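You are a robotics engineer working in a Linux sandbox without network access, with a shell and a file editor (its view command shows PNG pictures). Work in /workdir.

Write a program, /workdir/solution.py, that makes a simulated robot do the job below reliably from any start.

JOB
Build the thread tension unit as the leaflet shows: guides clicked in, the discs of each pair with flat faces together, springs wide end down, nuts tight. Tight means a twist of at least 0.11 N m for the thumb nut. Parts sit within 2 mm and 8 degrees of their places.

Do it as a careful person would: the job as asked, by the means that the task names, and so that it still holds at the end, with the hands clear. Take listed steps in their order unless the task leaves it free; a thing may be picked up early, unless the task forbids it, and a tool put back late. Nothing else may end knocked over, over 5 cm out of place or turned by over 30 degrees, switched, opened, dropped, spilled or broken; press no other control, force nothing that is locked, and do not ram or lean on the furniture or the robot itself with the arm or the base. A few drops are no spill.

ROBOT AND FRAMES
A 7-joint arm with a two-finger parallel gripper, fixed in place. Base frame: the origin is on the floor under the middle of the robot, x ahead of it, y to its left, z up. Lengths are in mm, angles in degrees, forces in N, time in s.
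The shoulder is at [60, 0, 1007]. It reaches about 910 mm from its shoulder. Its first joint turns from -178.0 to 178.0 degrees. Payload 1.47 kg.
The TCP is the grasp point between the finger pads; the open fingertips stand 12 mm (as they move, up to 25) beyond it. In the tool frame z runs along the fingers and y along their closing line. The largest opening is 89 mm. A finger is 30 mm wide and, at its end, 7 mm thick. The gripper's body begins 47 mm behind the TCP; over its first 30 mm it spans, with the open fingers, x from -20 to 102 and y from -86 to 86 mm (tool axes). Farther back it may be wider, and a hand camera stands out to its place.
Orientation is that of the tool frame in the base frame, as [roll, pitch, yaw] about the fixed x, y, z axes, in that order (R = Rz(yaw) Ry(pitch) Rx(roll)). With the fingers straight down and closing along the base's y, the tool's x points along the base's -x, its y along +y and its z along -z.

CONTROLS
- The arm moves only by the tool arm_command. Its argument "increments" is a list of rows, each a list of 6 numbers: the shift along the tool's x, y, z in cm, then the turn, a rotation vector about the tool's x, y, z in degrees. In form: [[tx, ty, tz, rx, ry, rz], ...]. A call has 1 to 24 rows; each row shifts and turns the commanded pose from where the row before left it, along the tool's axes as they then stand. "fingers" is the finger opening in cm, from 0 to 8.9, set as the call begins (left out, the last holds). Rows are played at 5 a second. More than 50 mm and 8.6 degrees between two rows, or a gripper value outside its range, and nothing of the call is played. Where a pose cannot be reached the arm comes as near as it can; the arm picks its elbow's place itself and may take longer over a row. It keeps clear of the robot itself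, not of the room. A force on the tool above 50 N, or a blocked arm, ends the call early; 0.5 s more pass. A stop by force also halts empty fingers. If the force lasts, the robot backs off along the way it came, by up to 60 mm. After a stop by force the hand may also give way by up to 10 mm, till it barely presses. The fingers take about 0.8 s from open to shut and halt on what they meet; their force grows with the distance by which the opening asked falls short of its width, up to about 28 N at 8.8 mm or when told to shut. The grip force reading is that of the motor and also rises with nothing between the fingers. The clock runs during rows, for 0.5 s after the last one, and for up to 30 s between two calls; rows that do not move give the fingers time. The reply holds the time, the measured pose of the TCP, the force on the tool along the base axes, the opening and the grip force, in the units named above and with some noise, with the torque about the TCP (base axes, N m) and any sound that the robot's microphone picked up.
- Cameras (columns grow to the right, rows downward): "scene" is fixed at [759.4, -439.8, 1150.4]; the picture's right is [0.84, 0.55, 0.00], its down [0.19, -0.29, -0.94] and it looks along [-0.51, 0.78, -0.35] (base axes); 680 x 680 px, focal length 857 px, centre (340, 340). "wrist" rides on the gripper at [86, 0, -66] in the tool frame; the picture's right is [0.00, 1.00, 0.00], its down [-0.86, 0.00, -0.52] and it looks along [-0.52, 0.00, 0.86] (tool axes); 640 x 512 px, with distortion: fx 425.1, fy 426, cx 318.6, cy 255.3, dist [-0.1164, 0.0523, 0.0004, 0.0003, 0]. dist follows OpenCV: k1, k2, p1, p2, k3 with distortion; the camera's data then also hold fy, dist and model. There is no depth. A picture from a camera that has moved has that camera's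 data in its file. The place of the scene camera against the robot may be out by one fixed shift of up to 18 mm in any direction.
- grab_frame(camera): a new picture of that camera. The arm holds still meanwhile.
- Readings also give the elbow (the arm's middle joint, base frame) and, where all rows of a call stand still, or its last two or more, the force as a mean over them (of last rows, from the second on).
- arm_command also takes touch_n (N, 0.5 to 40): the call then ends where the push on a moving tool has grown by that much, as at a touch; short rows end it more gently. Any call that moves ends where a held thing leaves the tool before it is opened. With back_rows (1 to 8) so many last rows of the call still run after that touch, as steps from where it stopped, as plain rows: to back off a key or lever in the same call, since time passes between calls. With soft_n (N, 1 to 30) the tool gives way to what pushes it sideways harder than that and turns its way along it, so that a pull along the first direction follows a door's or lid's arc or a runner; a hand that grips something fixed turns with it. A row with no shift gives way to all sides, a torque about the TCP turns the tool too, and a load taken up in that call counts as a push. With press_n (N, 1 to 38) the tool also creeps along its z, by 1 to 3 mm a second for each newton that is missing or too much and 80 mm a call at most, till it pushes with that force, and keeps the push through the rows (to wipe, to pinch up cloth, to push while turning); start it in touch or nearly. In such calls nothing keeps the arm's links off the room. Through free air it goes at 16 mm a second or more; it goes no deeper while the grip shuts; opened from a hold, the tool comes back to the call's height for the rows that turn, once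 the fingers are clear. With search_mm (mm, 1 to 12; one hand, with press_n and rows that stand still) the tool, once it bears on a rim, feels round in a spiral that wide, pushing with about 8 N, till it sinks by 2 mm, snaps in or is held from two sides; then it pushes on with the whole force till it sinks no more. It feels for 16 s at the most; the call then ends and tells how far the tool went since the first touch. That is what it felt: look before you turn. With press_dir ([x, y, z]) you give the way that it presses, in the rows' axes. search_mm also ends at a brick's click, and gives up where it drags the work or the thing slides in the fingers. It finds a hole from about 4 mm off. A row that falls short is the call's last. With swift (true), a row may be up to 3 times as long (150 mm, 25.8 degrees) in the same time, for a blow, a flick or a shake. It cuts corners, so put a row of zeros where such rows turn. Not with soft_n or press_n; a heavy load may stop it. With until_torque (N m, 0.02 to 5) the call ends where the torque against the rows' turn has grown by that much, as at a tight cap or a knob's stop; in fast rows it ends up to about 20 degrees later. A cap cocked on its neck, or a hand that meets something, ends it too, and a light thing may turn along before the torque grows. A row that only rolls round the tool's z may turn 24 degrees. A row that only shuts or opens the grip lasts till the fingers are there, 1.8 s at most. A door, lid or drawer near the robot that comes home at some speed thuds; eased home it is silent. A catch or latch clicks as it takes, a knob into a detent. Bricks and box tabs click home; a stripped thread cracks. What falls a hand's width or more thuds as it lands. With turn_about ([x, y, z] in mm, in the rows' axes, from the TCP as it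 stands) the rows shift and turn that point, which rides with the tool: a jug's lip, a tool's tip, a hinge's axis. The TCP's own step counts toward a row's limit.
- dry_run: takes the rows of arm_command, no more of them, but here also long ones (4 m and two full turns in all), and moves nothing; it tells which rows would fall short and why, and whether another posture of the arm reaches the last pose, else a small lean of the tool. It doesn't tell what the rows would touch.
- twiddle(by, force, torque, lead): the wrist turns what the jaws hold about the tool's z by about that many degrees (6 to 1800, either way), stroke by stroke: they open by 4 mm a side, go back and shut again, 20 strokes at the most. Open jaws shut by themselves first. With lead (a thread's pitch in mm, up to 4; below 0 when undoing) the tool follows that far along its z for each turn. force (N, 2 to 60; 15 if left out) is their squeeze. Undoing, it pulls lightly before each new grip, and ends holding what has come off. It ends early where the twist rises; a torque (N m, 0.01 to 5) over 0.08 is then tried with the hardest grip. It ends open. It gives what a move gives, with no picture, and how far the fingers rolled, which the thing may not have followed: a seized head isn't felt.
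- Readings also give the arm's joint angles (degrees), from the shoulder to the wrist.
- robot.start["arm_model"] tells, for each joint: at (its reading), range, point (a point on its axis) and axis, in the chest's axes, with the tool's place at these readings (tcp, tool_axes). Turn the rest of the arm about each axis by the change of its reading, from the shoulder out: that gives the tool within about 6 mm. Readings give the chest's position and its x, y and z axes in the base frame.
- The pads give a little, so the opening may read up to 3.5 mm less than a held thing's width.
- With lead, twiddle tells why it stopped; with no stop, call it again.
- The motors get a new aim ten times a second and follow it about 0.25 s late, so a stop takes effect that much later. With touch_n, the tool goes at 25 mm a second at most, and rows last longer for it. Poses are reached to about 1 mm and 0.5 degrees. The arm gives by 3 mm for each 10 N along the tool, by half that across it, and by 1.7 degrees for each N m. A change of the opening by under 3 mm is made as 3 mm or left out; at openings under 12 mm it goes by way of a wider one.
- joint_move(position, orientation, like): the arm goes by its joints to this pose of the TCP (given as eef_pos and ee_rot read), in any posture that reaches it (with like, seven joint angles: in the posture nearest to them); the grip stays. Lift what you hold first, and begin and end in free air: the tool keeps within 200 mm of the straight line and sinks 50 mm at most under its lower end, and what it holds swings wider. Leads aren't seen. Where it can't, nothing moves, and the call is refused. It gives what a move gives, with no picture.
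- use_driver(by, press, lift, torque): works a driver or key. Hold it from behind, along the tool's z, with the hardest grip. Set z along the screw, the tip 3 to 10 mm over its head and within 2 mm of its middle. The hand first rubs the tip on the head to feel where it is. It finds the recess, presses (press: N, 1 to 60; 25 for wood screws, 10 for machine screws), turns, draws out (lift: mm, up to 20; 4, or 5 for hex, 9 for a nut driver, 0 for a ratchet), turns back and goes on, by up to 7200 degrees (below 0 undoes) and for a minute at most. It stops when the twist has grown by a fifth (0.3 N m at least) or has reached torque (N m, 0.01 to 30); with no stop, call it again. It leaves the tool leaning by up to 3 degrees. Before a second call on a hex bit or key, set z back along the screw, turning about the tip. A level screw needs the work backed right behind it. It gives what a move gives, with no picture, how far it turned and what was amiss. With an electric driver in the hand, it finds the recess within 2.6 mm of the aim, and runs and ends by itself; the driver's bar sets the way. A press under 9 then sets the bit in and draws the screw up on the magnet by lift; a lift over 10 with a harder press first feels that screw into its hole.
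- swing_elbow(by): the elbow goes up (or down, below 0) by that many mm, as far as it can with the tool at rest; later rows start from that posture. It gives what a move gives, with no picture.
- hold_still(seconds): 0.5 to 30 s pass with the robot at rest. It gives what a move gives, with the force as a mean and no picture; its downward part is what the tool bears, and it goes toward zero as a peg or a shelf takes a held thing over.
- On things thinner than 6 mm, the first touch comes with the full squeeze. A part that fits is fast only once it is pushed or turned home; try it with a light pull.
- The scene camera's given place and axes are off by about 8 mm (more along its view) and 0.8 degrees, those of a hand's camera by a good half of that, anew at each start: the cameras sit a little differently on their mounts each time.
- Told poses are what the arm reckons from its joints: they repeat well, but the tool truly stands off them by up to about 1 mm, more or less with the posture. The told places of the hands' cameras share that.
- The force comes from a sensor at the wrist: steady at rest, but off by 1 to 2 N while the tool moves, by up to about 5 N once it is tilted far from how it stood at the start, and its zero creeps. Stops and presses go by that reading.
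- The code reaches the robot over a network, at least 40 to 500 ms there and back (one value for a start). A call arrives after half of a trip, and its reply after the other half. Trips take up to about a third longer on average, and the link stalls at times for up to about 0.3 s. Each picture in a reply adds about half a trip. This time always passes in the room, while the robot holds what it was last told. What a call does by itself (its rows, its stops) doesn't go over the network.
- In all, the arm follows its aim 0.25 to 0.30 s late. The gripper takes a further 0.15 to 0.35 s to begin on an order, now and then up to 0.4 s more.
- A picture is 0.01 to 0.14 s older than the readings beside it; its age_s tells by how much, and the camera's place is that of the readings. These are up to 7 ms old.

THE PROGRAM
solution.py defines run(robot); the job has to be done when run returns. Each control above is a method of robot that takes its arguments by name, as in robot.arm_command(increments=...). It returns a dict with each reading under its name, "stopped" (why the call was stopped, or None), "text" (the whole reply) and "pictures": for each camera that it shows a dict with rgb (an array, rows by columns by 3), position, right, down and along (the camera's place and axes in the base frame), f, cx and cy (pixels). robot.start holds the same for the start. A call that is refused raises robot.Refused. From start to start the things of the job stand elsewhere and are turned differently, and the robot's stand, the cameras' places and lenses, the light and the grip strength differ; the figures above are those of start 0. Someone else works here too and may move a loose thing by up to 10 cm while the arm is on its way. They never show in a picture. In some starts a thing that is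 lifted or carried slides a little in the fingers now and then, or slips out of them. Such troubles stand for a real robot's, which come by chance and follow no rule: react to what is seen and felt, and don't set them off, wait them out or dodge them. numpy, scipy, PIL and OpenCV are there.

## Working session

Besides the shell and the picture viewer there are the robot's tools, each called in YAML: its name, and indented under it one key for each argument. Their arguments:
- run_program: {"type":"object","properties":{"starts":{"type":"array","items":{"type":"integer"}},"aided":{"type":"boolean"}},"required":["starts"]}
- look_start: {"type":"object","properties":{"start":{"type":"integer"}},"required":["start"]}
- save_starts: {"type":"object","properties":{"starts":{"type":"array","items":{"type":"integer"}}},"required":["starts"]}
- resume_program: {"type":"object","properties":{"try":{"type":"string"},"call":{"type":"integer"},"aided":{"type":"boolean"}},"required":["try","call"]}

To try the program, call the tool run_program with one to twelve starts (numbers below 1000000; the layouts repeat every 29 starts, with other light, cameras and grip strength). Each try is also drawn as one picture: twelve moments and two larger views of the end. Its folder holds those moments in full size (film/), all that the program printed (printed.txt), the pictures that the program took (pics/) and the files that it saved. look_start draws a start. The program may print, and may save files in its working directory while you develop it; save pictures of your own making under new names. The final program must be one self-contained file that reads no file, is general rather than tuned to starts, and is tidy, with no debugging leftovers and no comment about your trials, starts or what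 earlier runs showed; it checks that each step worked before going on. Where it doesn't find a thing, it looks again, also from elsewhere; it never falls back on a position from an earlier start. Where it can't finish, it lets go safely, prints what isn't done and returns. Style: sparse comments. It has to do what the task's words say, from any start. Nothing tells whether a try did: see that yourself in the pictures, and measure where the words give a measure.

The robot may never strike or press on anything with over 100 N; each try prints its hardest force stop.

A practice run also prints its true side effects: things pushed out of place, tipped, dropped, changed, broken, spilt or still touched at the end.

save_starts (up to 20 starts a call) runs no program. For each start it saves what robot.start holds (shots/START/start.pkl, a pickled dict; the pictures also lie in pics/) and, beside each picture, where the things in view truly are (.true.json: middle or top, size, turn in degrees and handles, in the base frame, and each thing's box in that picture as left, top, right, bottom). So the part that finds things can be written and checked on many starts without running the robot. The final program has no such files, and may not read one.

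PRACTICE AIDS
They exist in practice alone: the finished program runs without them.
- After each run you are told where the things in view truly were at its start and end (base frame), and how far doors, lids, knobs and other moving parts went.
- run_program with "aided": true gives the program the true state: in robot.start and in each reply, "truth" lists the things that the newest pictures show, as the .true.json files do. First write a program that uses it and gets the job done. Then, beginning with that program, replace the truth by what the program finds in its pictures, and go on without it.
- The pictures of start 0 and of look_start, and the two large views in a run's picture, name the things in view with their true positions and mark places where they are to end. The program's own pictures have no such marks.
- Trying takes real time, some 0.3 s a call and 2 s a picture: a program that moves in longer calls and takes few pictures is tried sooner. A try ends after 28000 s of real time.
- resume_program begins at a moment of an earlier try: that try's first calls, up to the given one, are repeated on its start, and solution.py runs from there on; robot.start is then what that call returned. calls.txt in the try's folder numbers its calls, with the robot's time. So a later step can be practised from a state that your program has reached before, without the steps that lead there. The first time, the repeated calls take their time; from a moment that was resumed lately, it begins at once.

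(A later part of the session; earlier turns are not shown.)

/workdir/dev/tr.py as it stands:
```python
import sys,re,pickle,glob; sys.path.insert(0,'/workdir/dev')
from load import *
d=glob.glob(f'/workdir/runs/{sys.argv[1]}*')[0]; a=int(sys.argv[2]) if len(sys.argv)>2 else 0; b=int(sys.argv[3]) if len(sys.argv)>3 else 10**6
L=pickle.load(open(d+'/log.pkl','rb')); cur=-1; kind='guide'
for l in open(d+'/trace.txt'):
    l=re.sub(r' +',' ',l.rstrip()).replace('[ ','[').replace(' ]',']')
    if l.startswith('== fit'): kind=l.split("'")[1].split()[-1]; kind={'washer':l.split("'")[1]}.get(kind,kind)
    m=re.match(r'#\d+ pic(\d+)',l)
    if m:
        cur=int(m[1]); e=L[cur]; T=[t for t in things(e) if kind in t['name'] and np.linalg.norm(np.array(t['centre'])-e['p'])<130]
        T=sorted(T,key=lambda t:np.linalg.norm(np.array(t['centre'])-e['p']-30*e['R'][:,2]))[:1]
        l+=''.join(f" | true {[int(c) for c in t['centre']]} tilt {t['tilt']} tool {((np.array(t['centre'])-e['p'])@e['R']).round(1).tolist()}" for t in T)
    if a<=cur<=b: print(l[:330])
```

```bash
cd /workdir && python dev/tr.py 023_start34 18 24 | cut -c1-170 | head -70; python dev/an.py 023_start34 40 2>/dev/null | tail -22 | cut -c1-150
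```

```text
#98 pic18 look_at<search_near [462.7 275.8 831.8] [34. 25.] w 88.4 t 135 q [-35. 34. -26.]
 fit recognise [491.24 291.22 52.61 -0.39] 0.92 153
 fit recognise [490.77 290.62 52.64 20.1] 0.63 141
 fit recognise [487.25 301.09 316.35 -23.82] 0.4 166
 fit recognise [494.42 295.28 0. -90.] 0.34 124
 TROUBLE travel there is no clear way for the arm
#102 pic19 take_loose<fetch [492.5 292.1 796.2] [-128. -0.] w 26.3 t 143 q [-70. 59. 124.]
 fit take_loose [490.69 290.86 52.93 -0.] 0.92 144
 #104 arm {'touch_n': 4} [491.5, 292.9, 766.3] F [-0.2, -0.5, 0.0] w 26.3
 held guide [2.08 -0. 18.92] -90.2 14.1
 NOTE lay_out
 REFUSED joint_move it found no way there; nothing moved
 TROUBLE travel there is no clear way for the arm
 REFUSED joint_move it found no way there; nothing moved
 TROUBLE travel there is no clear way for the arm
 REFUSED joint_move it found no way there; nothing moved
 TROUBLE travel there is no clear way for the arm
 REFUSED joint_move it found no way there; nothing moved
 #120 arm {'touch_n': 3} [649.9, 166.2, 766.7] F [-0.2, -0.3, 0.0] w 14.1
 #126 arm {} [611.6, 159.3, 830.9] F [0.04, -0.29, 0.07] w 88.8
#127 pic20 look_at<search_near [611.6 159.3 830.9] [16. 25.] w 88.8 t 176 q [-67. 78. -51.]
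 fit recognise [652.57 166.86 230.83 0.02] 0.89 161
 fit recognise [653.07 167.21 232.33 22.48] 0.63 146
 fit recognise [652.31 165.42 57.2 -21.94] 0.46 168
 fit recognise [648.04 161.01 0. -90.] 0.58 127
#131 pic21 take_loose<fetch [639.2 150.9 798.6] [51. 50.] w 25.9 t 180 q [-54. 115. -125.]
 fit take_loose [652.64 166.44 230.83 -0.] 0.84 142
 #133 arm {'touch_n': 4} [639.4, 150.7, 768.9] F [0.0, -0.1, 0.4] w 25.9
 held guide [-3.38 0. 29.77] -40.0 13.7
#139 pic22 line_up<set_in_hole [407.5 399.3 838.5] [120. -40.] w 13.7 t 193 q [-69. 20. -78.]
 fit refit [352.16 364.72 193.84 -0.03] 0.97 127
 fit measure [-0. 0.94] 0.74 92
 #143 arm {'touch_n': 4} [407.0, 400.1, 805.7] F [0.9, 0.5, 0.0] w 13.7
 lowered [407.32 399.8 808.21] 2.5
 #150 arm {'touch_n': 4} [418.5, 381.1, 818.7] F [-0.5, -0.4, 0.6] w 0.0 TOUCH
 top 1.9
 #151 arm {'press_n': 15} [418.2, 381.0, 817.4] F [-5.35, -3.17, 13.27] w 0.0 {'heard': 'snap'}
 #153 arm {'touch_n': 4} [418.3, 380.7, 817.5] F [-0.3, -0.7, 0.5] w 0.0 TOUCH
== fit ['felt washer', 1] call 154
 #157 joint_move [45. -22. 1. 124. 1. 78. -0.]
#161 pic23 take_from_peg<fetch [176. 534.4 814.4] [92. -0.] w 28.1 t 228 q [16. -10. -7.]
 fit refit [165.59 496.11 301.77 0.19] 0.79 382
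 #163 arm {'touch_n': 5} [176.3, 535.8, 778.3] F [-0.3, -0.7, -0.2] w 28.1
 held felt washer [-0.49 0. 14.81] 0.0 17.0
#170 pic24 line_up<set_on_post [322.7 358.1 861.8] [14. 0.] w 17.0 t 241 q [3. -0. 40.]
 fit refit [352.72 364.77 193.9 0.08] 0.92 143
 fit measure [0.19 1.62] 0.55 38
 #172 arm {'touch_n': 5.5} [323.1, 358.0, 832.0] F [-0.2, -0.4, -0.4] w 17.0
 lowered [323.11 357.44 837.39] 5.4
 #173 arm {'touch_n': 6} [323.3, 358.2, 826.5] F [-0.3, -0.4, 0.0] w 17.0 TOUCH
 #174 arm {} [323.3, 358.2, 826.5] F [-0.22, -0.19, -0.35] w 17.0
 #175 arm {'touch_n': 6} [323.3, 358.2, 826.5] F [-0.2, -0.2, -0.3] w 17.0 TOUCH
 #176 arm {} [323.3, 358.2, 826.5] F [-0.19, -0.2, -0.39] w 17.0
 #177 arm {'touch_n': 6} [323.3, 358.2, 826.5] F [-0.3, -0.3, -0.1] w 17.0 TOUCH
 #178 arm {} [323.3, 358.2, 826.5] F [-0.18, -0.27, -0.31] w 17.0
##### 023_start34
  guide 1 43 | pic13 fit recognise [281.3 250.08 -0. -90.] 0.3 135
  guide 1 43 | pic13 TROUBLE travel there is no clear way for the arm
  guide 1 43 | pic14 NOTE lay_out
  guide 1 43 | pic15 fit recognise [253.15 628.26 287.99 -19.06] 0.54 169
  guide 1 43 | pic15 fit recognise [255.21 622.03 -0. -90.] 0.52 128
  guide -1 94 | pic18 fit recognise [487.25 301.09 316.35 -23.82] 0.4 166
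  guide -1 94 | pic18 fit recognise [494.42 295.28 0. -90.] 0.34 124
  guide -1 94 | pic18 TROUBLE travel there is no clear way for the arm
  guide -1 94 | pic19 NOTE lay_out
  guide -1 94 | pic19 REFUSED joint_move it found no way there; nothing moved
  guide -1 94 | pic19 TROUBLE travel there is no clear way for the arm
  guide -1 94 | pic19 REFUSED joint_move it found no way there; nothing moved
  guide -1 94 | pic19 TROUBLE travel there is no clear way for the arm
  guide -1 94 | pic19 REFUSED joint_move it found no way there; nothing moved
  guide -1 94 | pic19 TROUBLE travel there is no clear way for the arm
  guide -1 94 | pic19 REFUSED joint_move it found no way there; nothing moved
  guide -1 94 | pic20 fit recognise [652.31 165.42 57.2 -21.94] 0.46 168
```

run_program:
  starts: [47,48,49,50,51,52,53,55,56,57]

```text
start 47: the program ran to its end; ended at 929 s after 457 calls; force stops 0; side effects: none; picture: runs/024_start47/film.png
truly, at the start (base frame, mm): tension block middle [375.0, 300.0, 780.0], turned -123.0 degrees; felt washer middle [229.0, 467.0, 763.0], turned 133.0 degrees; tension disc middle [223.0, 386.0, 760.0], turned 133.0 degrees; tension disc middle [148.0, 467.0, 763.0], turned 133.0 degrees; brass collar middle [267.0, 427.0, 763.0], turned 133.0 degrees; cone spring middle [260.0, 346.0, 768.0], turned 133.0 degrees; stop washer middle [191.0, 508.0, 763.0], turned 133.0 degrees; felt washer middle [451.0, 97.0, 763.0], turned 137.0 degrees; tension disc middle [451.0, 179.0, 760.0], turned 137.0 degrees; tension disc middle [532.0, 104.0, 763.0], turned 137.0 degrees; brass collar middle [410.0, 135.0, 763.0], turned 137.0 degrees; cone spring middle [491.0, 60.0, 768.0], turned 137.0 degrees; stop washer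 middle [532.0, 23.0, 763.0], turned 137.0 degrees; thumb nut middle [185.0, 426.0, 768.0], turned 133.0 degrees; thread guide middle [330.0, 487.0, 747.0], turned -102.0 degrees; thumb nut middle [491.0, 142.0, 768.0], turned 137.0 degrees
truly, at the end (base frame, mm): tension block middle [375.0, 300.0, 780.0], turned -123.0 degrees; tension disc middle [394.0, 324.0, 780.0], turned 117.0 degrees; tension disc middle [393.0, 325.0, 785.0], turned 118.0 degrees; brass collar middle [394.0, 324.0, 787.0], turned 136.0 degrees; cone spring middle [394.0, 324.0, 797.0], turned 129.0 degrees; stop washer middle [393.0, 325.0, 806.0], turned 120.0 degrees; tension disc middle [360.0, 272.0, 780.0], turned 177.0 degrees; tension disc middle [360.0, 272.0, 785.0], turned 177.0 degrees; brass collar middle [360.0, 273.0, 787.0], turned 165.0 degrees; cone spring middle [360.0, 272.0, 797.0], turned 165.0 degrees; stop washer middle [360.0, 273.0, 806.0], turned 173.0 degrees; thumb nut middle [394.0, 325.0, 815.0], turned 112.0 degrees; thread guide middle [414.0, 356.0, 781.0], turned 90.0 degrees; thumb nut middle [360.0, 273.0, 815.0], turned 159.0 degrees; thread guide middle [340.0, 242.0, 781.0], turned -30.0 degrees; tension unit leaflet middle [510.0, 490.0, 885.0], turned -44.0 degrees

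start 48: the program ran to its end; ended at 935 s after 451 calls; force stops 0; side effects: none; picture: runs/024_start48/film.png
truly, at the start (base frame, mm): tension block middle [282.0, 346.0, 780.0], turned -97.0 degrees; felt washer middle [129.0, 571.0, 763.0], turned 139.0 degrees; tension disc middle [131.0, 490.0, 760.0], turned 139.0 degrees; tension disc middle [48.0, 561.0, 763.0], turned 139.0 degrees; brass collar middle [170.0, 535.0, 763.0], turned 139.0 degrees; cone spring middle [173.0, 454.0, 768.0], turned 139.0 degrees; stop washer middle [87.0, 607.0, 763.0], turned 139.0 degrees; felt washer middle [401.0, 130.0, 763.0], turned 127.0 degrees; tension disc middle [416.0, 210.0, 760.0], turned 127.0 degrees; tension disc middle [482.0, 122.0, 763.0], turned 127.0 degrees; brass collar middle [368.0, 174.0, 763.0], turned 127.0 degrees; cone spring middle [434.0, 86.0, 768.0], turned 127.0 degrees; stop washer middle [467.0, 42.0, 763.0], turned 127.0 degrees; thumb nut middle [89.0, 525.0, 768.0], turned 139.0 degrees; thread guide middle [394.0, 417.0, 747.0], turned 13.0 degrees; thumb nut middle [449.0, 166.0, 768.0], turned 127.0 degrees
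truly, at the end (base frame, mm): tension block middle [282.0, 346.0, 780.0], turned -97.0 degrees; tension disc middle [280.0, 314.0, 780.0], turned 143.0 degrees; tension disc middle [281.0, 315.0, 785.0], turned 113.0 degrees; brass collar middle [280.0, 315.0, 787.0], turned 151.0 degrees; cone spring middle [280.0, 315.0, 797.0], turned 156.0 degrees; stop washer middle [280.0, 315.0, 806.0], turned 142.0 degrees; tension disc middle [288.0, 376.0, 780.0], turned 173.0 degrees; tension disc middle [287.0, 376.0, 785.0], turned -157.0 degrees; brass collar middle [287.0, 376.0, 787.0], turned 173.0 degrees; cone spring middle [288.0, 376.0, 797.0], turned -168.0 degrees; stop washer middle [288.0, 376.0, 806.0], turned 167.0 degrees; thumb nut middle [280.0, 315.0, 815.0], turned 146.0 degrees; thread guide middle [292.0, 413.0, 781.0], turned 79.0 degrees; thumb nut middle [288.0, 376.0, 815.0], turned 165.0 degrees; thread guide middle [276.0, 278.0, 781.0], turned 34.0 degrees; tension unit leaflet middle [412.0, 557.0, 885.0], turned -49.0 degrees

start 49: the program ran to its end; ended at 973 s after 425 calls; force stops 0; side effects: none; picture: runs/024_start49/film.png
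truly, at the start (base frame, mm): tension block middle [423.0, 338.0, 780.0], turned 17.0 degrees; felt washer middle [208.0, 480.0, 763.0], turned 155.0 degrees; tension disc middle [233.0, 403.0, 760.0], turned 155.0 degrees; tension disc middle [133.0, 449.0, 763.0], turned 155.0 degrees; brass collar middle [258.0, 457.0, 763.0], turned 155.0 degrees; cone spring middle [283.0, 380.0, 768.0], turned 155.0 degrees; stop washer middle [158.0, 503.0, 763.0], turned 155.0 degrees; felt washer middle [560.0, 161.0, 763.0], turned 134.0 degrees; tension disc middle [564.0, 242.0, 760.0], turned 134.0 degrees; tension disc middle [641.0, 163.0, 763.0], turned 134.0 degrees; brass collar middle [521.0, 200.0, 763.0], turned 134.0 degrees; cone spring middle [598.0, 121.0, 768.0], turned 134.0 degrees; stop washer middle [637.0, 82.0, 763.0], turned 134.0 degrees; thumb nut middle [183.0, 426.0, 768.0], turned 155.0 degrees; thread guide middle [252.0, 670.0, 747.0], turned 140.0 degrees; thumb nut middle [602.0, 203.0, 768.0], turned 134.0 degrees
truly, at the end (base frame, mm): tension block middle [422.0, 338.0, 780.0], turned 17.0 degrees; tension disc middle [452.0, 349.0, 780.0], turned 107.0 degrees; tension disc middle [451.0, 348.0, 785.0], turned 77.0 degrees; brass collar middle [451.0, 349.0, 787.0], turned 107.0 degrees; cone spring middle [451.0, 348.0, 797.0], turned 107.0 degrees; stop washer middle [451.0, 348.0, 806.0], turned 110.0 degrees; tension disc middle [392.0, 330.0, 780.0], turned 124.0 degrees; tension disc middle [392.0, 331.0, 785.0], turned 153.0 degrees; brass collar middle [392.0, 330.0, 787.0], turned 135.0 degrees; cone spring middle [392.0, 331.0, 797.0], turned 138.0 degrees; stop washer middle [392.0, 330.0, 806.0], turned 163.0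 degrees; thumb nut middle [451.0, 349.0, 815.0], turned 146.0 degrees; thread guide middle [357.0, 319.0, 781.0], turned 77.0 degrees; thumb nut middle [392.0, 330.0, 815.0], turned 129.0 degrees; thread guide middle [487.0, 360.0, 781.0], turned 72.0 degrees; tension unit leaflet middle [601.0, 481.0, 885.0], turned -42.0 degrees

start 50: the program ran to its end; ended at 907 s after 440 calls; force stops 0; side effects: none; picture: runs/024_start50/film.png
truly, at the start (base frame, mm): tension block middle [456.0, -89.0, 780.0], turned 171.0 degrees; felt washer middle [479.0, 168.0, 763.0], turned 82.0 degrees; tension disc middle [412.0, 121.0, 760.0], turned 82.0 degrees; tension disc middle [427.0, 230.0, 763.0], turned 82.0 degrees; brass collar middle [471.0, 113.0, 763.0], turned 82.0 degrees; cone spring middle [405.0, 67.0, 768.0], turned 82.0 degrees; stop washer middle [486.0, 222.0, 763.0], turned 82.0 degrees; felt washer middle [376.0, -241.0, 763.0], turned 76.0 degrees; tension disc middle [447.0, -202.0, 760.0], turned 76.0 degrees; tension disc middle [421.0, -309.0, 763.0], turned 76.0 degrees; brass collar middle [389.0, -188.0, 763.0], turned 76.0 degrees; cone spring middle [362.0, -294.0, 768.0], turned 76.0 degrees; stop washer middle [349.0, -348.0, 763.0], turned 76.0 degrees; thumb nut middle [419.0, 176.0, 768.0], turned 82.0 degrees; thread guide middle [574.0, 76.0, 747.0], turned -20.0 degrees; thumb nut middle [434.0, -256.0, 768.0], turned 76.0 degrees
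truly, at the end (base frame, mm): tension block middle [456.0, -89.0, 780.0], turned 171.0 degrees; tension disc middle [425.0, -86.0, 780.0], turned 49.0 degrees; tension disc middle [425.0, -87.0, 785.0], turned 50.0 degrees; brass collar middle [425.0, -86.0, 787.0], turned 71.0 degrees; cone spring middle [425.0, -87.0, 797.0], turned 65.0 degrees; stop washer middle [424.0, -86.0, 806.0], turned 55.0 degrees; tension disc middle [486.0, -96.0, 780.0], turned 81.0 degrees; tension disc middle [486.0, -96.0, 785.0], turned 111.0 degrees; brass collar middle [486.0, -96.0, 787.0], turned 111.0 degrees; cone spring middle [486.0, -96.0, 797.0], turned 100.0 degrees; stop washer middle [486.0, -96.0, 806.0], turned 107.0 degrees; thumb nut middle [425.0, -86.0, 815.0], turned 48.0 degrees; thread guide middle [388.0, -81.0, 781.0], turned -75.0 degrees; thumb nut middle [486.0, -96.0, 815.0], turned 101.0 degrees; thread guide middle [523.0, -101.0, 781.0], turned -91.0 degrees; tension unit leaflet middle [676.0, -77.0, 885.0], turned -91.0 degrees

start 51: the program ran to its end; ended at 913 s after 449 calls; force stops 0; side effects: none; picture: runs/024_start51/film.png
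truly, at the start (base frame, mm): tension block middle [418.0, 63.0, 780.0], turned 176.0 degrees; felt washer middle [481.0, 285.0, 763.0], turned 78.0 degrees; tension disc middle [411.0, 243.0, 760.0], turned 78.0 degrees; tension disc middle [433.0, 351.0, 763.0], turned 78.0 degrees; brass collar middle [470.0, 231.0, 763.0], turned 78.0 degrees; cone spring middle [400.0, 189.0, 768.0], turned 78.0 degrees; stop washer middle [492.0, 339.0, 763.0], turned 78.0 degrees; felt washer middle [352.0, -215.0, 763.0], turned 86.0 degrees; tension disc middle [415.0, -163.0, 760.0], turned 86.0 degrees; tension disc middle [408.0, -273.0, 763.0], turned 86.0 degrees; brass collar middle [355.0, -160.0, 763.0], turned 86.0 degrees; cone spring middle [348.0, -270.0, 768.0], turned 86.0 degrees; stop washer middle [345.0, -325.0, 763.0], turned 86.0 degrees; thumb nut middle [422.0, 297.0, 768.0], turned 78.0 degrees; thread guide middle [443.0, -12.0, 747.0], turned -52.0 degrees; thumb nut middle [412.0, -218.0, 768.0], turned 86.0 degrees
truly, at the end (base frame, mm): tension block middle [418.0, 63.0, 780.0], turned 176.0 degrees; tension disc middle [387.0, 63.0, 780.0], turned 26.0 degrees; tension disc middle [386.0, 64.0, 785.0], turned 56.0 degrees; brass collar middle [387.0, 64.0, 787.0], turned 56.0 degrees; cone spring middle [386.0, 64.0, 797.0], turned 54.0 degrees; stop washer middle [387.0, 64.0, 806.0], turned 19.0 degrees; tension disc middle [448.0, 59.0, 780.0], turned 116.0 degrees; tension disc middle [448.0, 59.0, 785.0], turned 116.0 degrees; brass collar middle [448.0, 59.0, 787.0], turned 103.0 degrees; cone spring middle [448.0, 60.0, 797.0], turned 108.0 degrees; stop washer middle [448.0, 59.0, 806.0], turned 156.0 degrees; thumb nut middle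 [387.0, 64.0, 815.0], turned 24.0 degrees; thread guide middle [485.0, 56.0, 781.0], turned 124.0 degrees; thumb nut middle [448.0, 59.0, 815.0], turned 107.0 degrees; thread guide middle [350.0, 66.0, 781.0], turned 90.0 degrees; tension unit leaflet middle [621.0, 31.0, 885.0], turned -90.0 degrees

start 52: the program ran to its end; ended at 962 s after 449 calls; force stops 0; side effects: none; picture: runs/024_start52/film.png
truly, at the start (base frame, mm): tension block middle [442.0, -97.0, 780.0], turned 161.0 degrees; felt washer middle [490.0, 203.0, 763.0], turned 83.0 degrees; tension disc middle [423.0, 156.0, 760.0], turned 83.0 degrees; tension disc middle [438.0, 265.0, 763.0], turned 83.0 degrees; brass collar middle [483.0, 149.0, 763.0], turned 83.0 degrees; cone spring middle [416.0, 102.0, 768.0], turned 83.0 degrees; stop washer middle [497.0, 258.0, 763.0], turned 83.0 degrees; felt washer middle [375.0, -321.0, 763.0], turned 119.0 degrees; tension disc middle [402.0, -244.0, 760.0], turned 119.0 degrees; tension disc middle [454.0, -341.0, 763.0], turned 119.0 degrees; brass collar middle [349.0, -273.0, 763.0], turned 119.0 degrees; cone spring middle [402.0, -369.0, 768.0], turned 119.0 degrees; stop washer middle [428.0, -418.0, 763.0], turned 119.0 degrees; thumb nut middle [430.0, 211.0, 768.0], turned 83.0 degrees; thread guide middle [430.0, 21.0, 747.0], turned -162.0 degrees; thumb nut middle [428.0, -292.0, 768.0], turned 119.0 degrees
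truly, at the end (base frame, mm): tension block middle [443.0, -97.0, 780.0], turned 161.0 degrees; tension disc middle [412.0, -89.0, 780.0], turned 42.0 degrees; tension disc middle [412.0, -89.0, 785.0], turned 42.0 degrees; brass collar middle [412.0, -89.0, 787.0], turned 40.0 degrees; cone spring middle [413.0, -88.0, 797.0], turned 55.0 degrees; stop washer middle [413.0, -88.0, 806.0], turned 44.0 degrees; tension disc middle [471.0, -109.0, 780.0], turned 131.0 degrees; tension disc middle [472.0, -109.0, 785.0], turned 130.0 degrees; brass collar middle [471.0, -109.0, 787.0], turned 129.0 degrees; cone spring middle [471.0, -109.0, 797.0], turned 161.0 degrees; stop washer middle [471.0, -108.0, 806.0], turned 161.0 degrees; thumb nut middle [413.0, -89.0, 815.0], turned 38.0 degrees; thread guide middle [506.0, -121.0, 781.0], turned -59.0 degrees; thumb nut middle [471.0, -109.0, 815.0], turned 122.0 degrees; thread guide middle [377.0, -77.0, 781.0], turned 104.0 degrees; tension unit leaflet middle [637.0, 8.0, 885.0], turned -92.0 degrees

start 53: the program ran to its end; ended at 976 s after 446 calls; force stops 1, the hardest at 50 N; side effects: none; picture: runs/024_start53/film.png
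truly, at the start (base frame, mm): tension block middle [517.0, 86.0, 780.0], turned 130.0 degrees; felt washer middle [579.0, 344.0, 763.0], turned 98.0 degrees; tension disc middle [527.0, 281.0, 760.0], turned 98.0 degrees; tension disc middle [512.0, 390.0, 763.0], turned 98.0 degrees; brass collar middle [586.0, 289.0, 763.0], turned 98.0 degrees; cone spring middle [534.0, 227.0, 768.0], turned 98.0 degrees; stop washer middle [572.0, 398.0, 763.0], turned 98.0 degrees; felt washer middle [585.0, -137.0, 763.0], turned 90.0 degrees; tension disc middle [645.0, -82.0, 760.0], turned 90.0 degrees; tension disc middle [646.0, -192.0, 763.0], turned 90.0 degrees; brass collar middle [585.0, -82.0, 763.0], turned 90.0 degrees; cone spring middle [586.0, -192.0, 768.0], turned 90.0 degrees; stop washer middle [586.0, -247.0, 763.0], turned 90.0 degrees; thumb nut middle [520.0, 336.0, 768.0], turned 98.0 degrees; thread guide middle [643.0, 33.0, 747.0], turned -115.0 degrees; thumb nut middle [645.0, -137.0, 768.0], turned 90.0 degrees
truly, at the end (base frame, mm): tension block middle [516.0, 85.0, 780.0], turned 130.0 degrees; tension disc middle [535.0, 61.0, 780.0], turned 11.0 degrees; tension disc middle [535.0, 60.0, 785.0], turned 100.0 degrees; brass collar middle [535.0, 60.0, 787.0], turned 116.0 degrees; cone spring middle [535.0, 60.0, 797.0], turned 111.0 degrees; stop washer middle [535.0, 60.0, 806.0], turned 73.0 degrees; tension disc middle [495.0, 108.0, 780.0], turned -171.0 degrees; tension disc middle [495.0, 107.0, 785.0], turned 161.0 degrees; brass collar middle [495.0, 107.0, 787.0], turned 131.0 degrees; cone spring middle [494.0, 107.0, 797.0], turned 148.0 degrees; stop washer middle [494.0, 107.0, 806.0], turned 127.0 degrees; thumb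 nut middle [535.0, 60.0, 815.0], turned 104.0 degrees; thread guide middle [559.0, 32.0, 781.0], turned -28.0 degrees; thumb nut middle [495.0, 108.0, 815.0], turned 146.0 degrees; thread guide middle [471.0, 136.0, 782.0], turned 25.0 degrees; tension unit leaflet middle [785.0, 77.0, 885.0], turned -97.0 degrees

start 55: the program ran to its end; ended at 1015 s after 475 calls; force stops 0; side effects: none; picture: runs/024_start55/film.png
truly, at the start (base frame, mm): tension block middle [408.0, 201.0, 780.0], turned -113.0 degrees; felt washer middle [317.0, 465.0, 763.0], turned 118.0 degrees; tension disc middle [290.0, 388.0, 760.0], turned 118.0 degrees; tension disc middle [238.0, 485.0, 763.0], turned 118.0 degrees; brass collar middle [343.0, 416.0, 763.0], turned 118.0 degrees; cone spring middle [315.0, 339.0, 768.0], turned 118.0 degrees; stop washer middle [292.0, 513.0, 763.0], turned 118.0 degrees; felt washer middle [565.0, 113.0, 763.0], turned 136.0 degrees; tension disc middle [566.0, 194.0, 760.0], turned 136.0 degrees; tension disc middle [646.0, 118.0, 763.0], turned 136.0 degrees; brass collar middle [525.0, 151.0, 763.0], turned 136.0 degrees; cone spring middle [604.0, 75.0, 768.0], turned 136.0 degrees; stop washer middle [644.0, 37.0, 763.0], turned 136.0 degrees; thumb nut middle [264.0, 437.0, 768.0], turned 118.0 degrees; thread guide middle [450.0, 348.0, 747.0], turned 172.0 degrees; thumb nut middle [606.0, 156.0, 768.0], turned 136.0 degrees
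truly, at the end (base frame, mm): tension block middle [407.0, 201.0, 780.0], turned -113.0 degrees; tension disc middle [421.0, 228.0, 780.0], turned 129.0 degrees; tension disc middle [421.0, 228.0, 785.0], turned 129.0 degrees; brass collar middle [421.0, 228.0, 787.0], turned 142.0 degrees; cone spring middle [421.0, 228.0, 797.0], turned 138.0 degrees; stop washer middle [421.0, 228.0, 806.0], turned 102.0 degrees; tension disc middle [397.0, 171.0, 780.0], turned -172.0 degrees; tension disc middle [397.0, 171.0, 785.0], turned -173.0 degrees; brass collar middle [397.0, 172.0, 787.0], turned -166.0 degrees; cone spring middle [397.0, 171.0, 797.0], turned 175.0 degrees; stop washer middle [397.0, 171.0, 806.0], turned 152.0 degrees; thumb nut middle [421.0, 228.0, 815.0], turned 131.0 degrees; thread guide middle [383.0, 137.0, 781.0], turned -108.0 degrees; thumb nut middle [397.0, 171.0, 815.0], turned -178.0 degrees; thread guide middle [436.0, 262.0, 781.0], turned 0.0 degrees; tension unit leaflet middle [610.0, 418.0, 885.0], turned -45.0 degrees

start 56: the program ran to its end; ended at 869 s after 430 calls; force stops 0; side effects: none; picture: runs/024_start56/film.png
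truly, at the start (base frame, mm): tension block middle [403.0, 309.0, 780.0], turned -162.0 degrees; felt washer middle [242.0, 496.0, 763.0], turned 144.0 degrees; tension disc middle [252.0, 415.0, 760.0], turned 144.0 degrees; tension disc middle [162.0, 480.0, 763.0], turned 144.0 degrees; brass collar middle [286.0, 464.0, 763.0], turned 144.0 degrees; cone spring middle [296.0, 383.0, 768.0], turned 144.0 degrees; stop washer middle [197.0, 528.0, 763.0], turned 144.0 degrees; felt washer middle [540.0, 163.0, 763.0], turned 132.0 degrees; tension disc middle [548.0, 244.0, 760.0], turned 132.0 degrees; tension disc middle [621.0, 162.0, 763.0], turned 132.0 degrees; brass collar middle [503.0, 204.0, 763.0], turned 132.0 degrees; cone spring middle [576.0, 122.0, 768.0], turned 132.0 degrees; stop washer middle [613.0, 81.0, 763.0], turned 132.0 degrees; thumb nut middle [207.0, 447.0, 768.0], turned 144.0 degrees; thread guide middle [115.0, 417.0, 747.0], turned -52.0 degrees; thumb nut middle [584.0, 203.0, 768.0], turned 132.0 degrees
truly, at the end (base frame, mm): tension block middle [403.0, 309.0, 780.0], turned -162.0 degrees; tension disc middle [374.0, 297.0, 780.0], turned 107.0 degrees; tension disc middle [374.0, 297.0, 785.0], turned 78.0 degrees; brass collar middle [374.0, 297.0, 787.0], turned 108.0 degrees; cone spring middle [375.0, 297.0, 797.0], turned 108.0 degrees; stop washer middle [374.0, 297.0, 806.0], turned 115.0 degrees; tension disc middle [433.0, 316.0, 780.0], turned 138.0 degrees; tension disc middle [433.0, 316.0, 785.0], turned 168.0 degrees; brass collar middle [433.0, 316.0, 787.0], turned 130.0 degrees; cone spring middle [433.0, 316.0, 797.0], turned 130.0 degrees; thumb nut middle [374.0, 297.0, 815.0], turned 75.0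 degrees; thread guide middle [339.0, 285.0, 781.0], turned 75.0 degrees; thumb nut middle [433.0, 316.0, 815.0], turned 125.0 degrees; thread guide middle [468.0, 328.0, 781.0], turned -17.0 degrees; tension unit leaflet middle [556.0, 453.0, 885.0], turned -42.0 degrees; peg board middle [580.0, 163.0, 754.0], turned -48.0 degrees

start 57: the program ran to its end; ended at 907 s after 444 calls; force stops 0; side effects: none; picture: runs/024_start57/film.png
truly, at the start (base frame, mm): tension block middle [390.0, 423.0, 780.0], turned 42.0 degrees; felt washer middle [285.0, 631.0, 763.0], turned 141.0 degrees; tension disc middle [291.0, 549.0, 760.0], turned 141.0 degrees; tension disc middle [205.0, 618.0, 763.0], turned 141.0 degrees; brass collar middle [328.0, 596.0, 763.0], turned 141.0 degrees; cone spring middle [334.0, 515.0, 768.0], turned 141.0 degrees; stop washer middle [242.0, 665.0, 763.0], turned 141.0 degrees; felt washer middle [505.0, 201.0, 763.0], turned 140.0 degrees; tension disc middle [502.0, 282.0, 760.0], turned 140.0 degrees; tension disc middle [586.0, 211.0, 763.0], turned 140.0 degrees; brass collar middle [463.0, 236.0, 763.0], turned 140.0 degrees; cone spring middle [547.0, 165.0, 768.0], turned 140.0 degrees; stop washer middle [589.0, 129.0, 763.0], turned 140.0 degrees; thumb nut middle [248.0, 584.0, 768.0], turned 141.0 degrees; thread guide middle [202.0, 477.0, 747.0], turned -16.0 degrees; thumb nut middle [544.0, 246.0, 768.0], turned 140.0 degrees
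truly, at the end (base frame, mm): tension block middle [390.0, 423.0, 780.0], turned 42.0 degrees; tension disc middle [411.0, 445.0, 780.0], turned 102.0 degrees; tension disc middle [412.0, 445.0, 785.0], turned 102.0 degrees; brass collar middle [411.0, 445.0, 787.0], turned 133.0 degrees; cone spring middle [411.0, 445.0, 797.0], turned 132.0 degrees; stop washer middle [411.0, 445.0, 806.0], turned 108.0 degrees; tension disc middle [366.0, 404.0, 780.0], turned 162.0 degrees; tension disc middle [365.0, 404.0, 785.0], turned 162.0 degrees; brass collar middle [366.0, 404.0, 787.0], turned 150.0 degrees; cone spring middle [365.0, 404.0, 797.0], turned 153.0 degrees; stop washer middle [365.0, 404.0, 806.0], turned 155.0 degrees; thumb nut middle [412.0, 445.0, 815.0], turned 103.0 degrees; thread guide middle [439.0, 470.0, 781.0], turned -1.0 degrees; thumb nut middle [366.0, 404.0, 815.0], turned 147.0 degrees; thread guide middle [338.0, 379.0, 781.0], turned -134.0 degrees; peg board middle [288.0, 590.0, 754.0], turned -39.0 degrees
```

```bash
cd /workdir; grep -n "force\|TROUBLE\|NOTE\|heard\|== fit" runs/024_start53/trace.txt | cut -c1-220 | head -40; python dev/tr.py 024_start53 15 24 | grep -v "fit recog" | cut -c1-190 | head -70
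```

```text
21:== fit ['guide', 1] call 43
41:  #74 arm {'press_n': 15} [472.7, 135.9, 817.1] F [-5.53, -0.87, 13.49] w 0.0  {'heard': 'snap'}
43:== fit ['guide', -1] call 77
49:  TROUBLE travel there is no clear way for the arm
54:   NOTE lay_out
76:  #130 arm {'press_n': 15} [559.4, 32.1, 817.3] F [-6.86, -0.4, 13.6] w 0.0  {'heard': 'snap'}
78:== fit ['felt washer', 1] call 133
93:== fit ['felt washer', -1] call 155
106:== fit ['lower disc', 1] call 173
116:  #191 arm {'touch_n': 6} [495.5, 107.8, 801.5] F [0.4, -0.1, -0.1] w 30.0 stopped in row 12: the force on the tool passed its limit at 50 N (the readings are from after the stop); the commanded pose is now the measu
117:  #192 arm {} [495.8, 107.4, 801.2] F [1.49, -1.29, -0.2] w 38.4  {'heard': 'pop'}
120:== fit ['lower disc', -1] call 194
133:== fit ['upper disc', 1] call 213
146:== fit ['upper disc', -1] call 234
161:== fit ['brass collar', 1] call 255
174:   NOTE does not sit 0.9
177:== fit ['brass collar', -1] call 281
190:== fit ['cone spring', 1] call 300
203:== fit ['cone spring', -1] call 321
216:== fit ['stop washer', 1] call 342
229:== fit ['stop washer', -1] call 360
242:== fit ['thumb nut', 1] call 380
259:== fit ['thumb nut', -1] call 411
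#62 pic15 line_up<set_in_hole [494.4 141.7 838.5] [15. -40.] w 14.0 t 89 q [12. -4. 7.]
 fit refit [515.74 83.93 130.15 0.35] 0.98 133
 fit measure [0.05 1.36] 0.74 92
 #64 arm {'touch_n': 4} [493.4, 141.6, 807.6] F [-0.3, 0.2, 0.1] w 14.0 TOUCH
 #66 arm {'touch_n': 4} [493.1, 141.8, 805.8] F [-0.1, 0.4, -0.5] w 14.0
 lowered [492.95 141.55 808.34] 2.5
 #72 arm {} [472.1, 135.6, 853.3] F [-0.02, 0.0, -0.69] w 0.0
 #73 arm {'touch_n': 4} [472.6, 135.9, 818.6] F [0.1, 0.2, -0.2] w 0.0 TOUCH
 top 1.4
 #74 arm {'press_n': 15} [472.7, 135.9, 817.1] F [-5.53, -0.87, 13.49] w 0.0 {'heard': 'snap'}
 #76 arm {'touch_n': 4} [472.4, 135.7, 817.2] F [-0.6, 0.0, 0.4] w 0.0 TOUCH
== fit ['guide', -1] call 77
#81 pic16 look_at<search_near [598.6 37.3 815.4] [4. 25.] w 88.4 t 119 q [3. -7. 6.]
 TROUBLE travel there is no clear way for the arm
#85 pic17 take_loose<fetch [644.4 33.9 796.6] [65. -0.] w 25.6 t 124 q [22. -17. -51.]
 fit take_loose [643.33 32.96 65. -0.] 0.92 111
 #87 arm {'touch_n': 4} [644.1, 35.5, 766.0] F [0.2, 0.2, -0.4] w 25.6
 held guide [-2.6 0. 19.03] 89.9 14.0
 NOTE lay_out
 #95 arm {'touch_n': 3} [468.0, -231.0, 766.9] F [0.1, -0.1, -0.8] w 14.0
 #101 arm {} [429.8, -206.7, 815.7] F [0.14, -0.3, -0.88] w 88.8
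#102 pic18 look_at<search_near [429.8 -206.7 815.7] [-29. 25.] w 88.8 t 153 q [-16. -10. 8.]
#107 pic19 take_loose<fetch [450.4 -231.1 798.2] [6. 50.] w 26.4 t 160 q [-116. -15. -62.]
 fit take_loose [470.62 -228.62 186.07 -0.] 0.87 141
 #109 arm {'touch_n': 4} [450.4, -231.5, 768.3] F [0.1, -0.2, -0.8] w 26.4
 held guide [-3.17 -0. 29.39] -40.2 13.7
 #115 joint_move [-30. -22. -0. 124. -0. 78. 0.]
#118 pic20 line_up<set_in_hole [575.5 16.7 839.3] [-45. -40.] w 13.7 t 176 q [8. 18. 33.]
 fit refit [514.94 84.08 130.09 -0.27] 0.77 218
 fit measure [0.34 -0.23] 0.6 92
 #120 arm {'touch_n': 4} [573.8, 16.6, 808.0] F [-0.1, -0.2, -0.6] w 13.7 TOUCH
 #122 arm {'touch_n': 4} [573.7, 16.6, 805.2] F [-0.2, -1.1, -0.2] w 13.7
 lowered [573.86 16.94 807.74] 2.5
 #128 arm {} [558.8, 32.3, 853.0] F [0.14, -0.01, -0.87] w 0.0
 #129 arm {'touch_n': 4} [559.0, 31.7, 818.4] F [0.0, -0.2, -0.1] w 0.0 TOUCH
 top 1.8
 #130 arm {'press_n': 15} [559.4, 32.1, 817.3] F [-6.86, -0.4, 13.6] w 0.0 {'heard': 'snap'}
 #132 arm {'touch_n': 4} [559.1, 32.3, 817.4] F [-0.3, 0.0, 0.4] w 0.0 TOUCH
== fit ['felt washer', 1] call 133
#138 pic21 take_from_peg<fetch [585. -137.3 814.7] [-29. 0.] w 27.9 t 207 q [1. -0. 15.]
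 fit refit [615.6 -164.46 90.36 0.24] 0.82 487
 #140 arm {'touch_n': 5} [585.0, -137.0, 778.3] F [0.2, -0.3, -0.5] w 27.9
 held felt washer [0.43 -0. 14.66] -0.0 17.2
#147 pic22 line_up<set_on_post [495. 107.7 860.] [40. 0.] w 17.2 t 220 q [18. -2. -24.]
 fit refit [515.55 84.03 130.12 -0.15] 0.93 198
 fit measure [0.13 1.23] 0.89 38
 #149 arm {'touch_n': 5.5} [495.0, 107.4, 831.7] F [0.0, -0.1, -0.6] w 17.2
 lowered [495.25 107.46 837.01] 5.3
 #150 arm {'touch_n': 6} [495.5, 107.4, 826.0] F [0.0, -0.2, -0.5] w 17.2 TOUCH
 #151 arm {} [495.5, 107.4, 826.2] F [-0.16, -0.1, -0.91] w 17.2
 #152 arm {'touch_n': 6} [495.7, 107.3, 801.7] F [0.1, -0.2, -0.6] w 17.2
#155 pic23 see_home<finish [495. 107.4 865.3] [40. 0.] w 27.2 t 234 q [18. -2. -24.]
 fit sits [-0.6 -0.1 0.1] 0.81 68
== fit ['felt washer', -1] call 155
#158 pic24 take_from_peg<fetch [579.3 343.1 814.9] [37. -0.] w 27.2 t 238 q [18. -14. 4.]
 fit refit [553.51 312.41 277.54 0.3] 0.88 390
 #160 arm {'touch_n': 5} [579.7, 343.9, 778.2] F [0.3, 0.1, -0.6] w 27.2
 held felt washer [-0.2 0. 14.6] -0.0 17.2
```

```bash
cd /workdir && cat dev/an.py; for d in runs/023_start* runs/024_start*; do echo -n "$d snaps: "; grep -c "snap" $d/trace.txt; done
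```

```text
import sys,re,pickle,glob; sys.path.insert(0,'/workdir/dev')
from load import *
for d in sorted(glob.glob(f'/workdir/runs/{sys.argv[1]}*')):
    print('#####',d.split('/')[-1]); step=''; pic=''; out=[]; touches=0; n=0
    for l in open(d+'/trace.txt'):
        l=re.sub(r' +',' ',l.rstrip()).replace('[ ','[').replace(' ]',']').strip()
        if l.startswith('=='): step=re.sub(r"[\[\]',]|fit |call ",'',l[3:]); touches=0; continue
        m=re.match(r'#\d+ (pic\d+)',l)
        if m: pic=m[1]; touches=0; continue
        m=re.match(r'fit (\w+) \[(.*)\] ([\d.]+) (\d+)',l); say=None
        if m:
            x=np.array(m[2].split(),float); s=float(m[3])
            if m[1]=='measure' and (abs(x[0])>1.9 or abs(x[1])>5 or s<0.45): say=l
            if m[1] in('refit','calibrate','take_loose','recognise') and s<0.58: say=l
            if m[1]=='refit' and abs(x[3])>2: say=l
        elif 'lowered' in l:
            if touches>1: say=f'probes {touches+1}'
            touches=0
        elif ("'touch_n': 5.5" in l or "'touch_n': 4}" in l and 'guide' in step) and 'TOUCH' in l: touches+=1
        elif 'TROUBLE reach_for' in l: pass
        elif 'TROUBLE' in l or 'Error' in l or 'limit' in l or 'left' in l or 'heard' in l and 'snap' not in l or 'NOTE' in l or 'REFUSED' in l or l=='survey' and step: say=l[:200]
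        if say and n<int((sys.argv[2:] or [14])[0]): print(' ',step,'|',pic,say); n+=1
runs/023_start32 snaps: 2
runs/023_start34 snaps: 2
runs/023_start35 snaps: 2
runs/023_start40 snaps: 2
runs/023_start44 snaps: 2
runs/023_start46 snaps: 2
runs/024_start47 snaps: 2
runs/024_start48 snaps: 2
runs/024_start49 snaps: 2
runs/024_start50 snaps: 2
runs/024_start51 snaps: 2
runs/024_start52 snaps: 2
runs/024_start53 snaps: 2
runs/024_start55 snaps: 2
runs/024_start56 snaps: 2
runs/024_start57 snaps: 2
```

```bash
cd /workdir && sed -n 106,134p runs/024_start53/trace.txt | cut -c1-420; python dev/an.py 024 30 | grep -v "fit recognise" | cut -c1-170
```

```text
== fit ['lower disc', 1] call 173
#177 pic27 take_from_peg<fetch [645.  -81.5 813.8] [-59.   0.] w 40.0 t 268 q [-2.  1. 51.]
   fit refit [ 615.48 -164.77   90.53    0.25] 0.83 277
  #179 arm {'touch_n': 5} [644.6, -82.0, 777.9] F [0.4, -0.3, -0.7] w 40.0  
   held lower disc [ 0.05 -0.   17.05] 0.0 30.0
#186 pic28 line_up<set_on_post [495.2 107.8 863.2] [40.  0.] w 30.0 t 282 q [ 17.  -2. -25.]
   fit refit [515.35  83.92 130.08  -0.06] 0.93 192
   fit measure [ 0.61 -0.68] 0.84 56
  #190 arm {'touch_n': 5.5} [495.3, 107.3, 830.8] F [0.3, -0.1, -0.8] w 30.0  
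   lowered [495.36 107.61 839.49] 8.7
  #191 arm {'touch_n': 6} [495.5, 107.8, 801.5] F [0.4, -0.1, -0.1] w 30.0 stopped in row 12: the force on the tool passed its limit at 50 N (the readings are from after the stop); the commanded pose is now the measured one 
  #192 arm {} [495.8, 107.4, 801.2] F [1.49, -1.29, -0.2] w 38.4  {'heard': 'pop'}
#194 pic29 see_home<finish [495.  107.8 864.4] [40.  0.] w 38.7 t 296 q [ 17.  -2. -25.]
   fit sits [-0.05  0.06  0.03] 0.8 75
== fit ['lower disc', -1] call 194
#198 pic30 take_from_peg<fetch [527.4 281.2 814.5] [38. -0.] w 38.7 t 301 q [ 20. -12.   1.]
   fit refit [553.34 312.61 277.63   0.41] 0.76 355
  #200 arm {'touch_n': 5} [527.6, 281.7, 778.0] F [0.2, 0.0, -0.8] w 38.7  
   held lower disc [-0.46 -0.   17.19] 0.0 30.0
#207 pic31 line_up<set_on_post [535.9  59.6 863.2] [-50.   0.] w 30.0 t 314 q [ 2. -0. 57.]
   fit refit [515.21  83.89 130.15  -0.14] 0.86 157
   fit measure [ 0.28 -0.42] 0.89 56
  #209 arm {'touch_n': 5.5} [535.7, 59.5, 830.7] F [0.3, 0.1, -0.8] w 30.0  
   lowered [535.5   59.85 839.55] 8.9
  #210 arm {'touch_n': 6} [535.8, 60.0, 801.0] F [0.2, -0.3, -0.6] w 30.0  
#213 pic32 see_home<finish [535.3  59.7 864.7] [-50.   0.] w 38.7 t 326 q [ 2. -0. 57.]
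   fit sits [0.03 0.24 0.58] 0.84 76
== fit ['upper disc', 1] call 213
#217 pic33 take_from_peg<fetch [ 645.3 -192.2  813.9] [-30.  -0.] w 38.7 t 330 q [-2.  2. 10.]
##### 024_start47
  guide 1 43 | pic13 TROUBLE travel there is no clear way for the arm
  guide 1 43 | pic14 NOTE lay_out
  guide -1 94 | pic18 TROUBLE travel there is no clear way for the arm
  guide -1 94 | pic19 NOTE lay_out
  felt washer 1 150 | pic23 REFUSED joint_move it found no way there; nothing moved
##### 024_start48
  guide 1 43 | pic13 TROUBLE travel there is no clear way for the arm
  guide 1 43 | pic14 NOTE lay_out
  guide -1 95 | pic18 TROUBLE travel there is no clear way for the arm
  guide -1 95 | pic19 NOTE lay_out
##### 024_start49
  guide -1 71 | pic17 fit take_loose [255.55 670.9 315.39 -0.] 0.12 141
  guide -1 71 | pic17 TROUBLE take_loose the guide is no longer where it was
  guide -1 71 | pic19 TROUBLE travel there is no clear way for the arm
  guide -1 71 | pic20 NOTE lay_out
##### 024_start50
  guide -1 77 | pic17 TROUBLE travel there is no clear way for the arm
  guide -1 77 | pic18 NOTE lay_out
  cone spring -1 322 | pic50 fit measure [-0.25 -1.14] 0.43 42
##### 024_start51
  guide 1 43 | pic13 TROUBLE travel there is no clear way for the arm
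  guide 1 43 | pic14 NOTE lay_out
  guide -1 96 | pic18 TROUBLE travel there is no clear way for the arm
  guide -1 96 | pic19 NOTE lay_out
##### 024_start52
  guide 1 43 | pic13 TROUBLE travel there is no clear way for the arm
  guide 1 43 | pic14 NOTE lay_out
  guide -1 92 | pic18 TROUBLE travel there is no clear way for the arm
  guide -1 92 | pic19 NOTE lay_out
  guide -1 92 | pic21 REFUSED joint_move it found no way there; nothing moved
##### 024_start53
  guide -1 77 | pic16 TROUBLE travel there is no clear way for the arm
  guide -1 77 | pic17 NOTE lay_out
  lower disc 1 173 | pic28 #191 arm {'touch_n': 6} [495.5, 107.8, 801.5] F [0.4, -0.1, -0.1] w 30.0 stopped in row 12: the force on the tool passed its limit at 50 N (the
  lower disc 1 173 | pic28 #192 arm {} [495.8, 107.4, 801.2] F [1.49, -1.29, -0.2] w 38.4 {'heard': 'pop'}
  brass collar 1 255 | pic41 NOTE does not sit 0.9
##### 024_start55
  guide 1 43 | pic13 TROUBLE travel there is no clear way for the arm
  guide 1 43 | pic14 NOTE lay_out
  guide 1 43 | pic16 fit take_loose [565.11 -44.03 208.13 0.] 0.19 153
  guide 1 43 | pic16 TROUBLE take_loose the guide is no longer where it was
  guide -1 116 | pic21 TROUBLE travel there is no clear way for the arm
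  guide -1 116 | pic22 NOTE lay_out
##### 024_start56
  guide 1 43 | pic13 TROUBLE travel there is no clear way for the arm
  guide 1 43 | pic14 NOTE lay_out
  thumb nut -1 397 | pic61 probes 3
##### 024_start57
  guide 1 43 | pic13 TROUBLE travel there is no clear way for the arm
  guide 1 43 | pic14 NOTE lay_out
  guide -1 93 | pic18 TROUBLE travel there is no clear way for the arm
  guide -1 93 | pic19 NOTE lay_out
```

```bash
cd /workdir; sed -n 104,122p runs/023_start34/calls.txt | cut -c1-260; grep -B3 -A3 REFUSED runs/024_start47/trace.txt runs/024_start52/trace.txt runs/023_start35/trace.txt | cut -c1-170; grep "fit measure" runs/020_start9/trace.txt | tr '\n' ' ' | tr -s ' ' | sed 's/fit measure//g'
```

```text
104 146.2 s arm_command
105 147.9 s arm_command
106 148.8 s arm_command
107 149.8 s arm_command
108 150.1 s dry_run
109 153.4 s arm_command
110 154.0 s dry_run
111 154.9 s arm_command
112 155.5 s dry_run
113 156.7 s arm_command
114 157.1 s dry_run
115 158.1 s arm_command
116 158.5 s dry_run
117 164.2 s arm_command
118 166.0 s arm_command
119 167.1 s arm_command
120 168.8 s arm_command
121 170.6 s arm_command
122 171.6 s arm_command
runs/024_start47/trace.txt-   fit refit [491.46 100.82 137.43   0.08] 0.85 453
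runs/024_start47/trace.txt-  #157 arm {'touch_n': 5} [450.9, 97.3, 778.7] F [-0.2, 0.2, 0.2] w 27.9  
runs/024_start47/trace.txt-   held felt washer [ 0.17 -0.   15.12] 0.0 17.1
runs/024_start47/trace.txt:  REFUSED joint_move it found no way there; nothing moved
runs/024_start47/trace.txt-#166 pic24 line_up<set_on_post [360.7 271.7 861.6] [57. -0.] w 17.1 t 236 q [-100.   24.  -33.]
runs/024_start47/trace.txt-   fit refit [377.3  298.35 237.14   0.05] 0.9 145
runs/024_start47/trace.txt-   fit measure [0.16 1.54] 0.53 38
--
runs/024_start52/trace.txt-   fit take_loose [ 598.92 -295.27  216.45   -0.  ] 0.77 153
runs/024_start52/trace.txt-  #123 arm {'touch_n': 4} [582.4, -307.5, 768.3] F [2.0, 0.0, 1.1] w 26.4  
runs/024_start52/trace.txt-   held guide [-3.21  0.   29.67] -40.3 13.5
runs/024_start52/trace.txt:  REFUSED joint_move it found no way there; nothing moved
runs/024_start52/trace.txt-#131 pic22 line_up<set_in_hole [ 499.5 -140.9  839.4] [-105.  -40.] w 13.5 t 191 q [121.  63.  32.]
runs/024_start52/trace.txt-   fit refit [440.4  -99.44 161.16   0.46] 0.8 182
runs/024_start52/trace.txt-   fit measure [-0.25 -2.3 ] 0.6 96
--
runs/023_start35/trace.txt-   fit take_loose [ 590.19 -200.05  124.39    0.  ] 0.88 154
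runs/023_start35/trace.txt-  #74 arm {'touch_n': 4} [578.4, -182.6, 768.5] F [0.1, 0.0, 0.3] w 25.5  
runs/023_start35/trace.txt-   held guide [-2.9  0.  30. ] -40.0 13.6
runs/023_start35/trace.txt:  REFUSED joint_move it found no way there; nothing moved
runs/023_start35/trace.txt-#82 pic17 line_up<set_in_hole [419.6 -27.5 839.6] [-60. -40.] w 13.6 t 125 q [60.  5. 44.]
runs/023_start35/trace.txt-   fit refit [476.19   3.72 191.33   0.16] 0.87 130
runs/023_start35/trace.txt-   fit measure [0.08 0.58] 0.79 100
  [0.21 1.14] 0.69 101  [0.11 1.69] 0.74 101  [0.37 1.3 ] 0.56 39  [-0.04 2.31] 0.67 39  [ 0.35 -0.75] 0.82 40  [ 0.28 -0.81] 0.75 40  [ 0.37 -0.07] 0.97 37  [-0.04 0.02] 1.0 37  [-0.34 0.83] 0.97 39  [-3.41 0.93] 0.97 37  [-0.51 -2.33] 0.67 39  [0.44 1.12] 0.69 45  [-0.8 1.14] 0.62 39  [-0.41 1.83] 0.79 39  [-0.35 1.95] 0.91 44  [0.9 1.83] 0.82 44 
```

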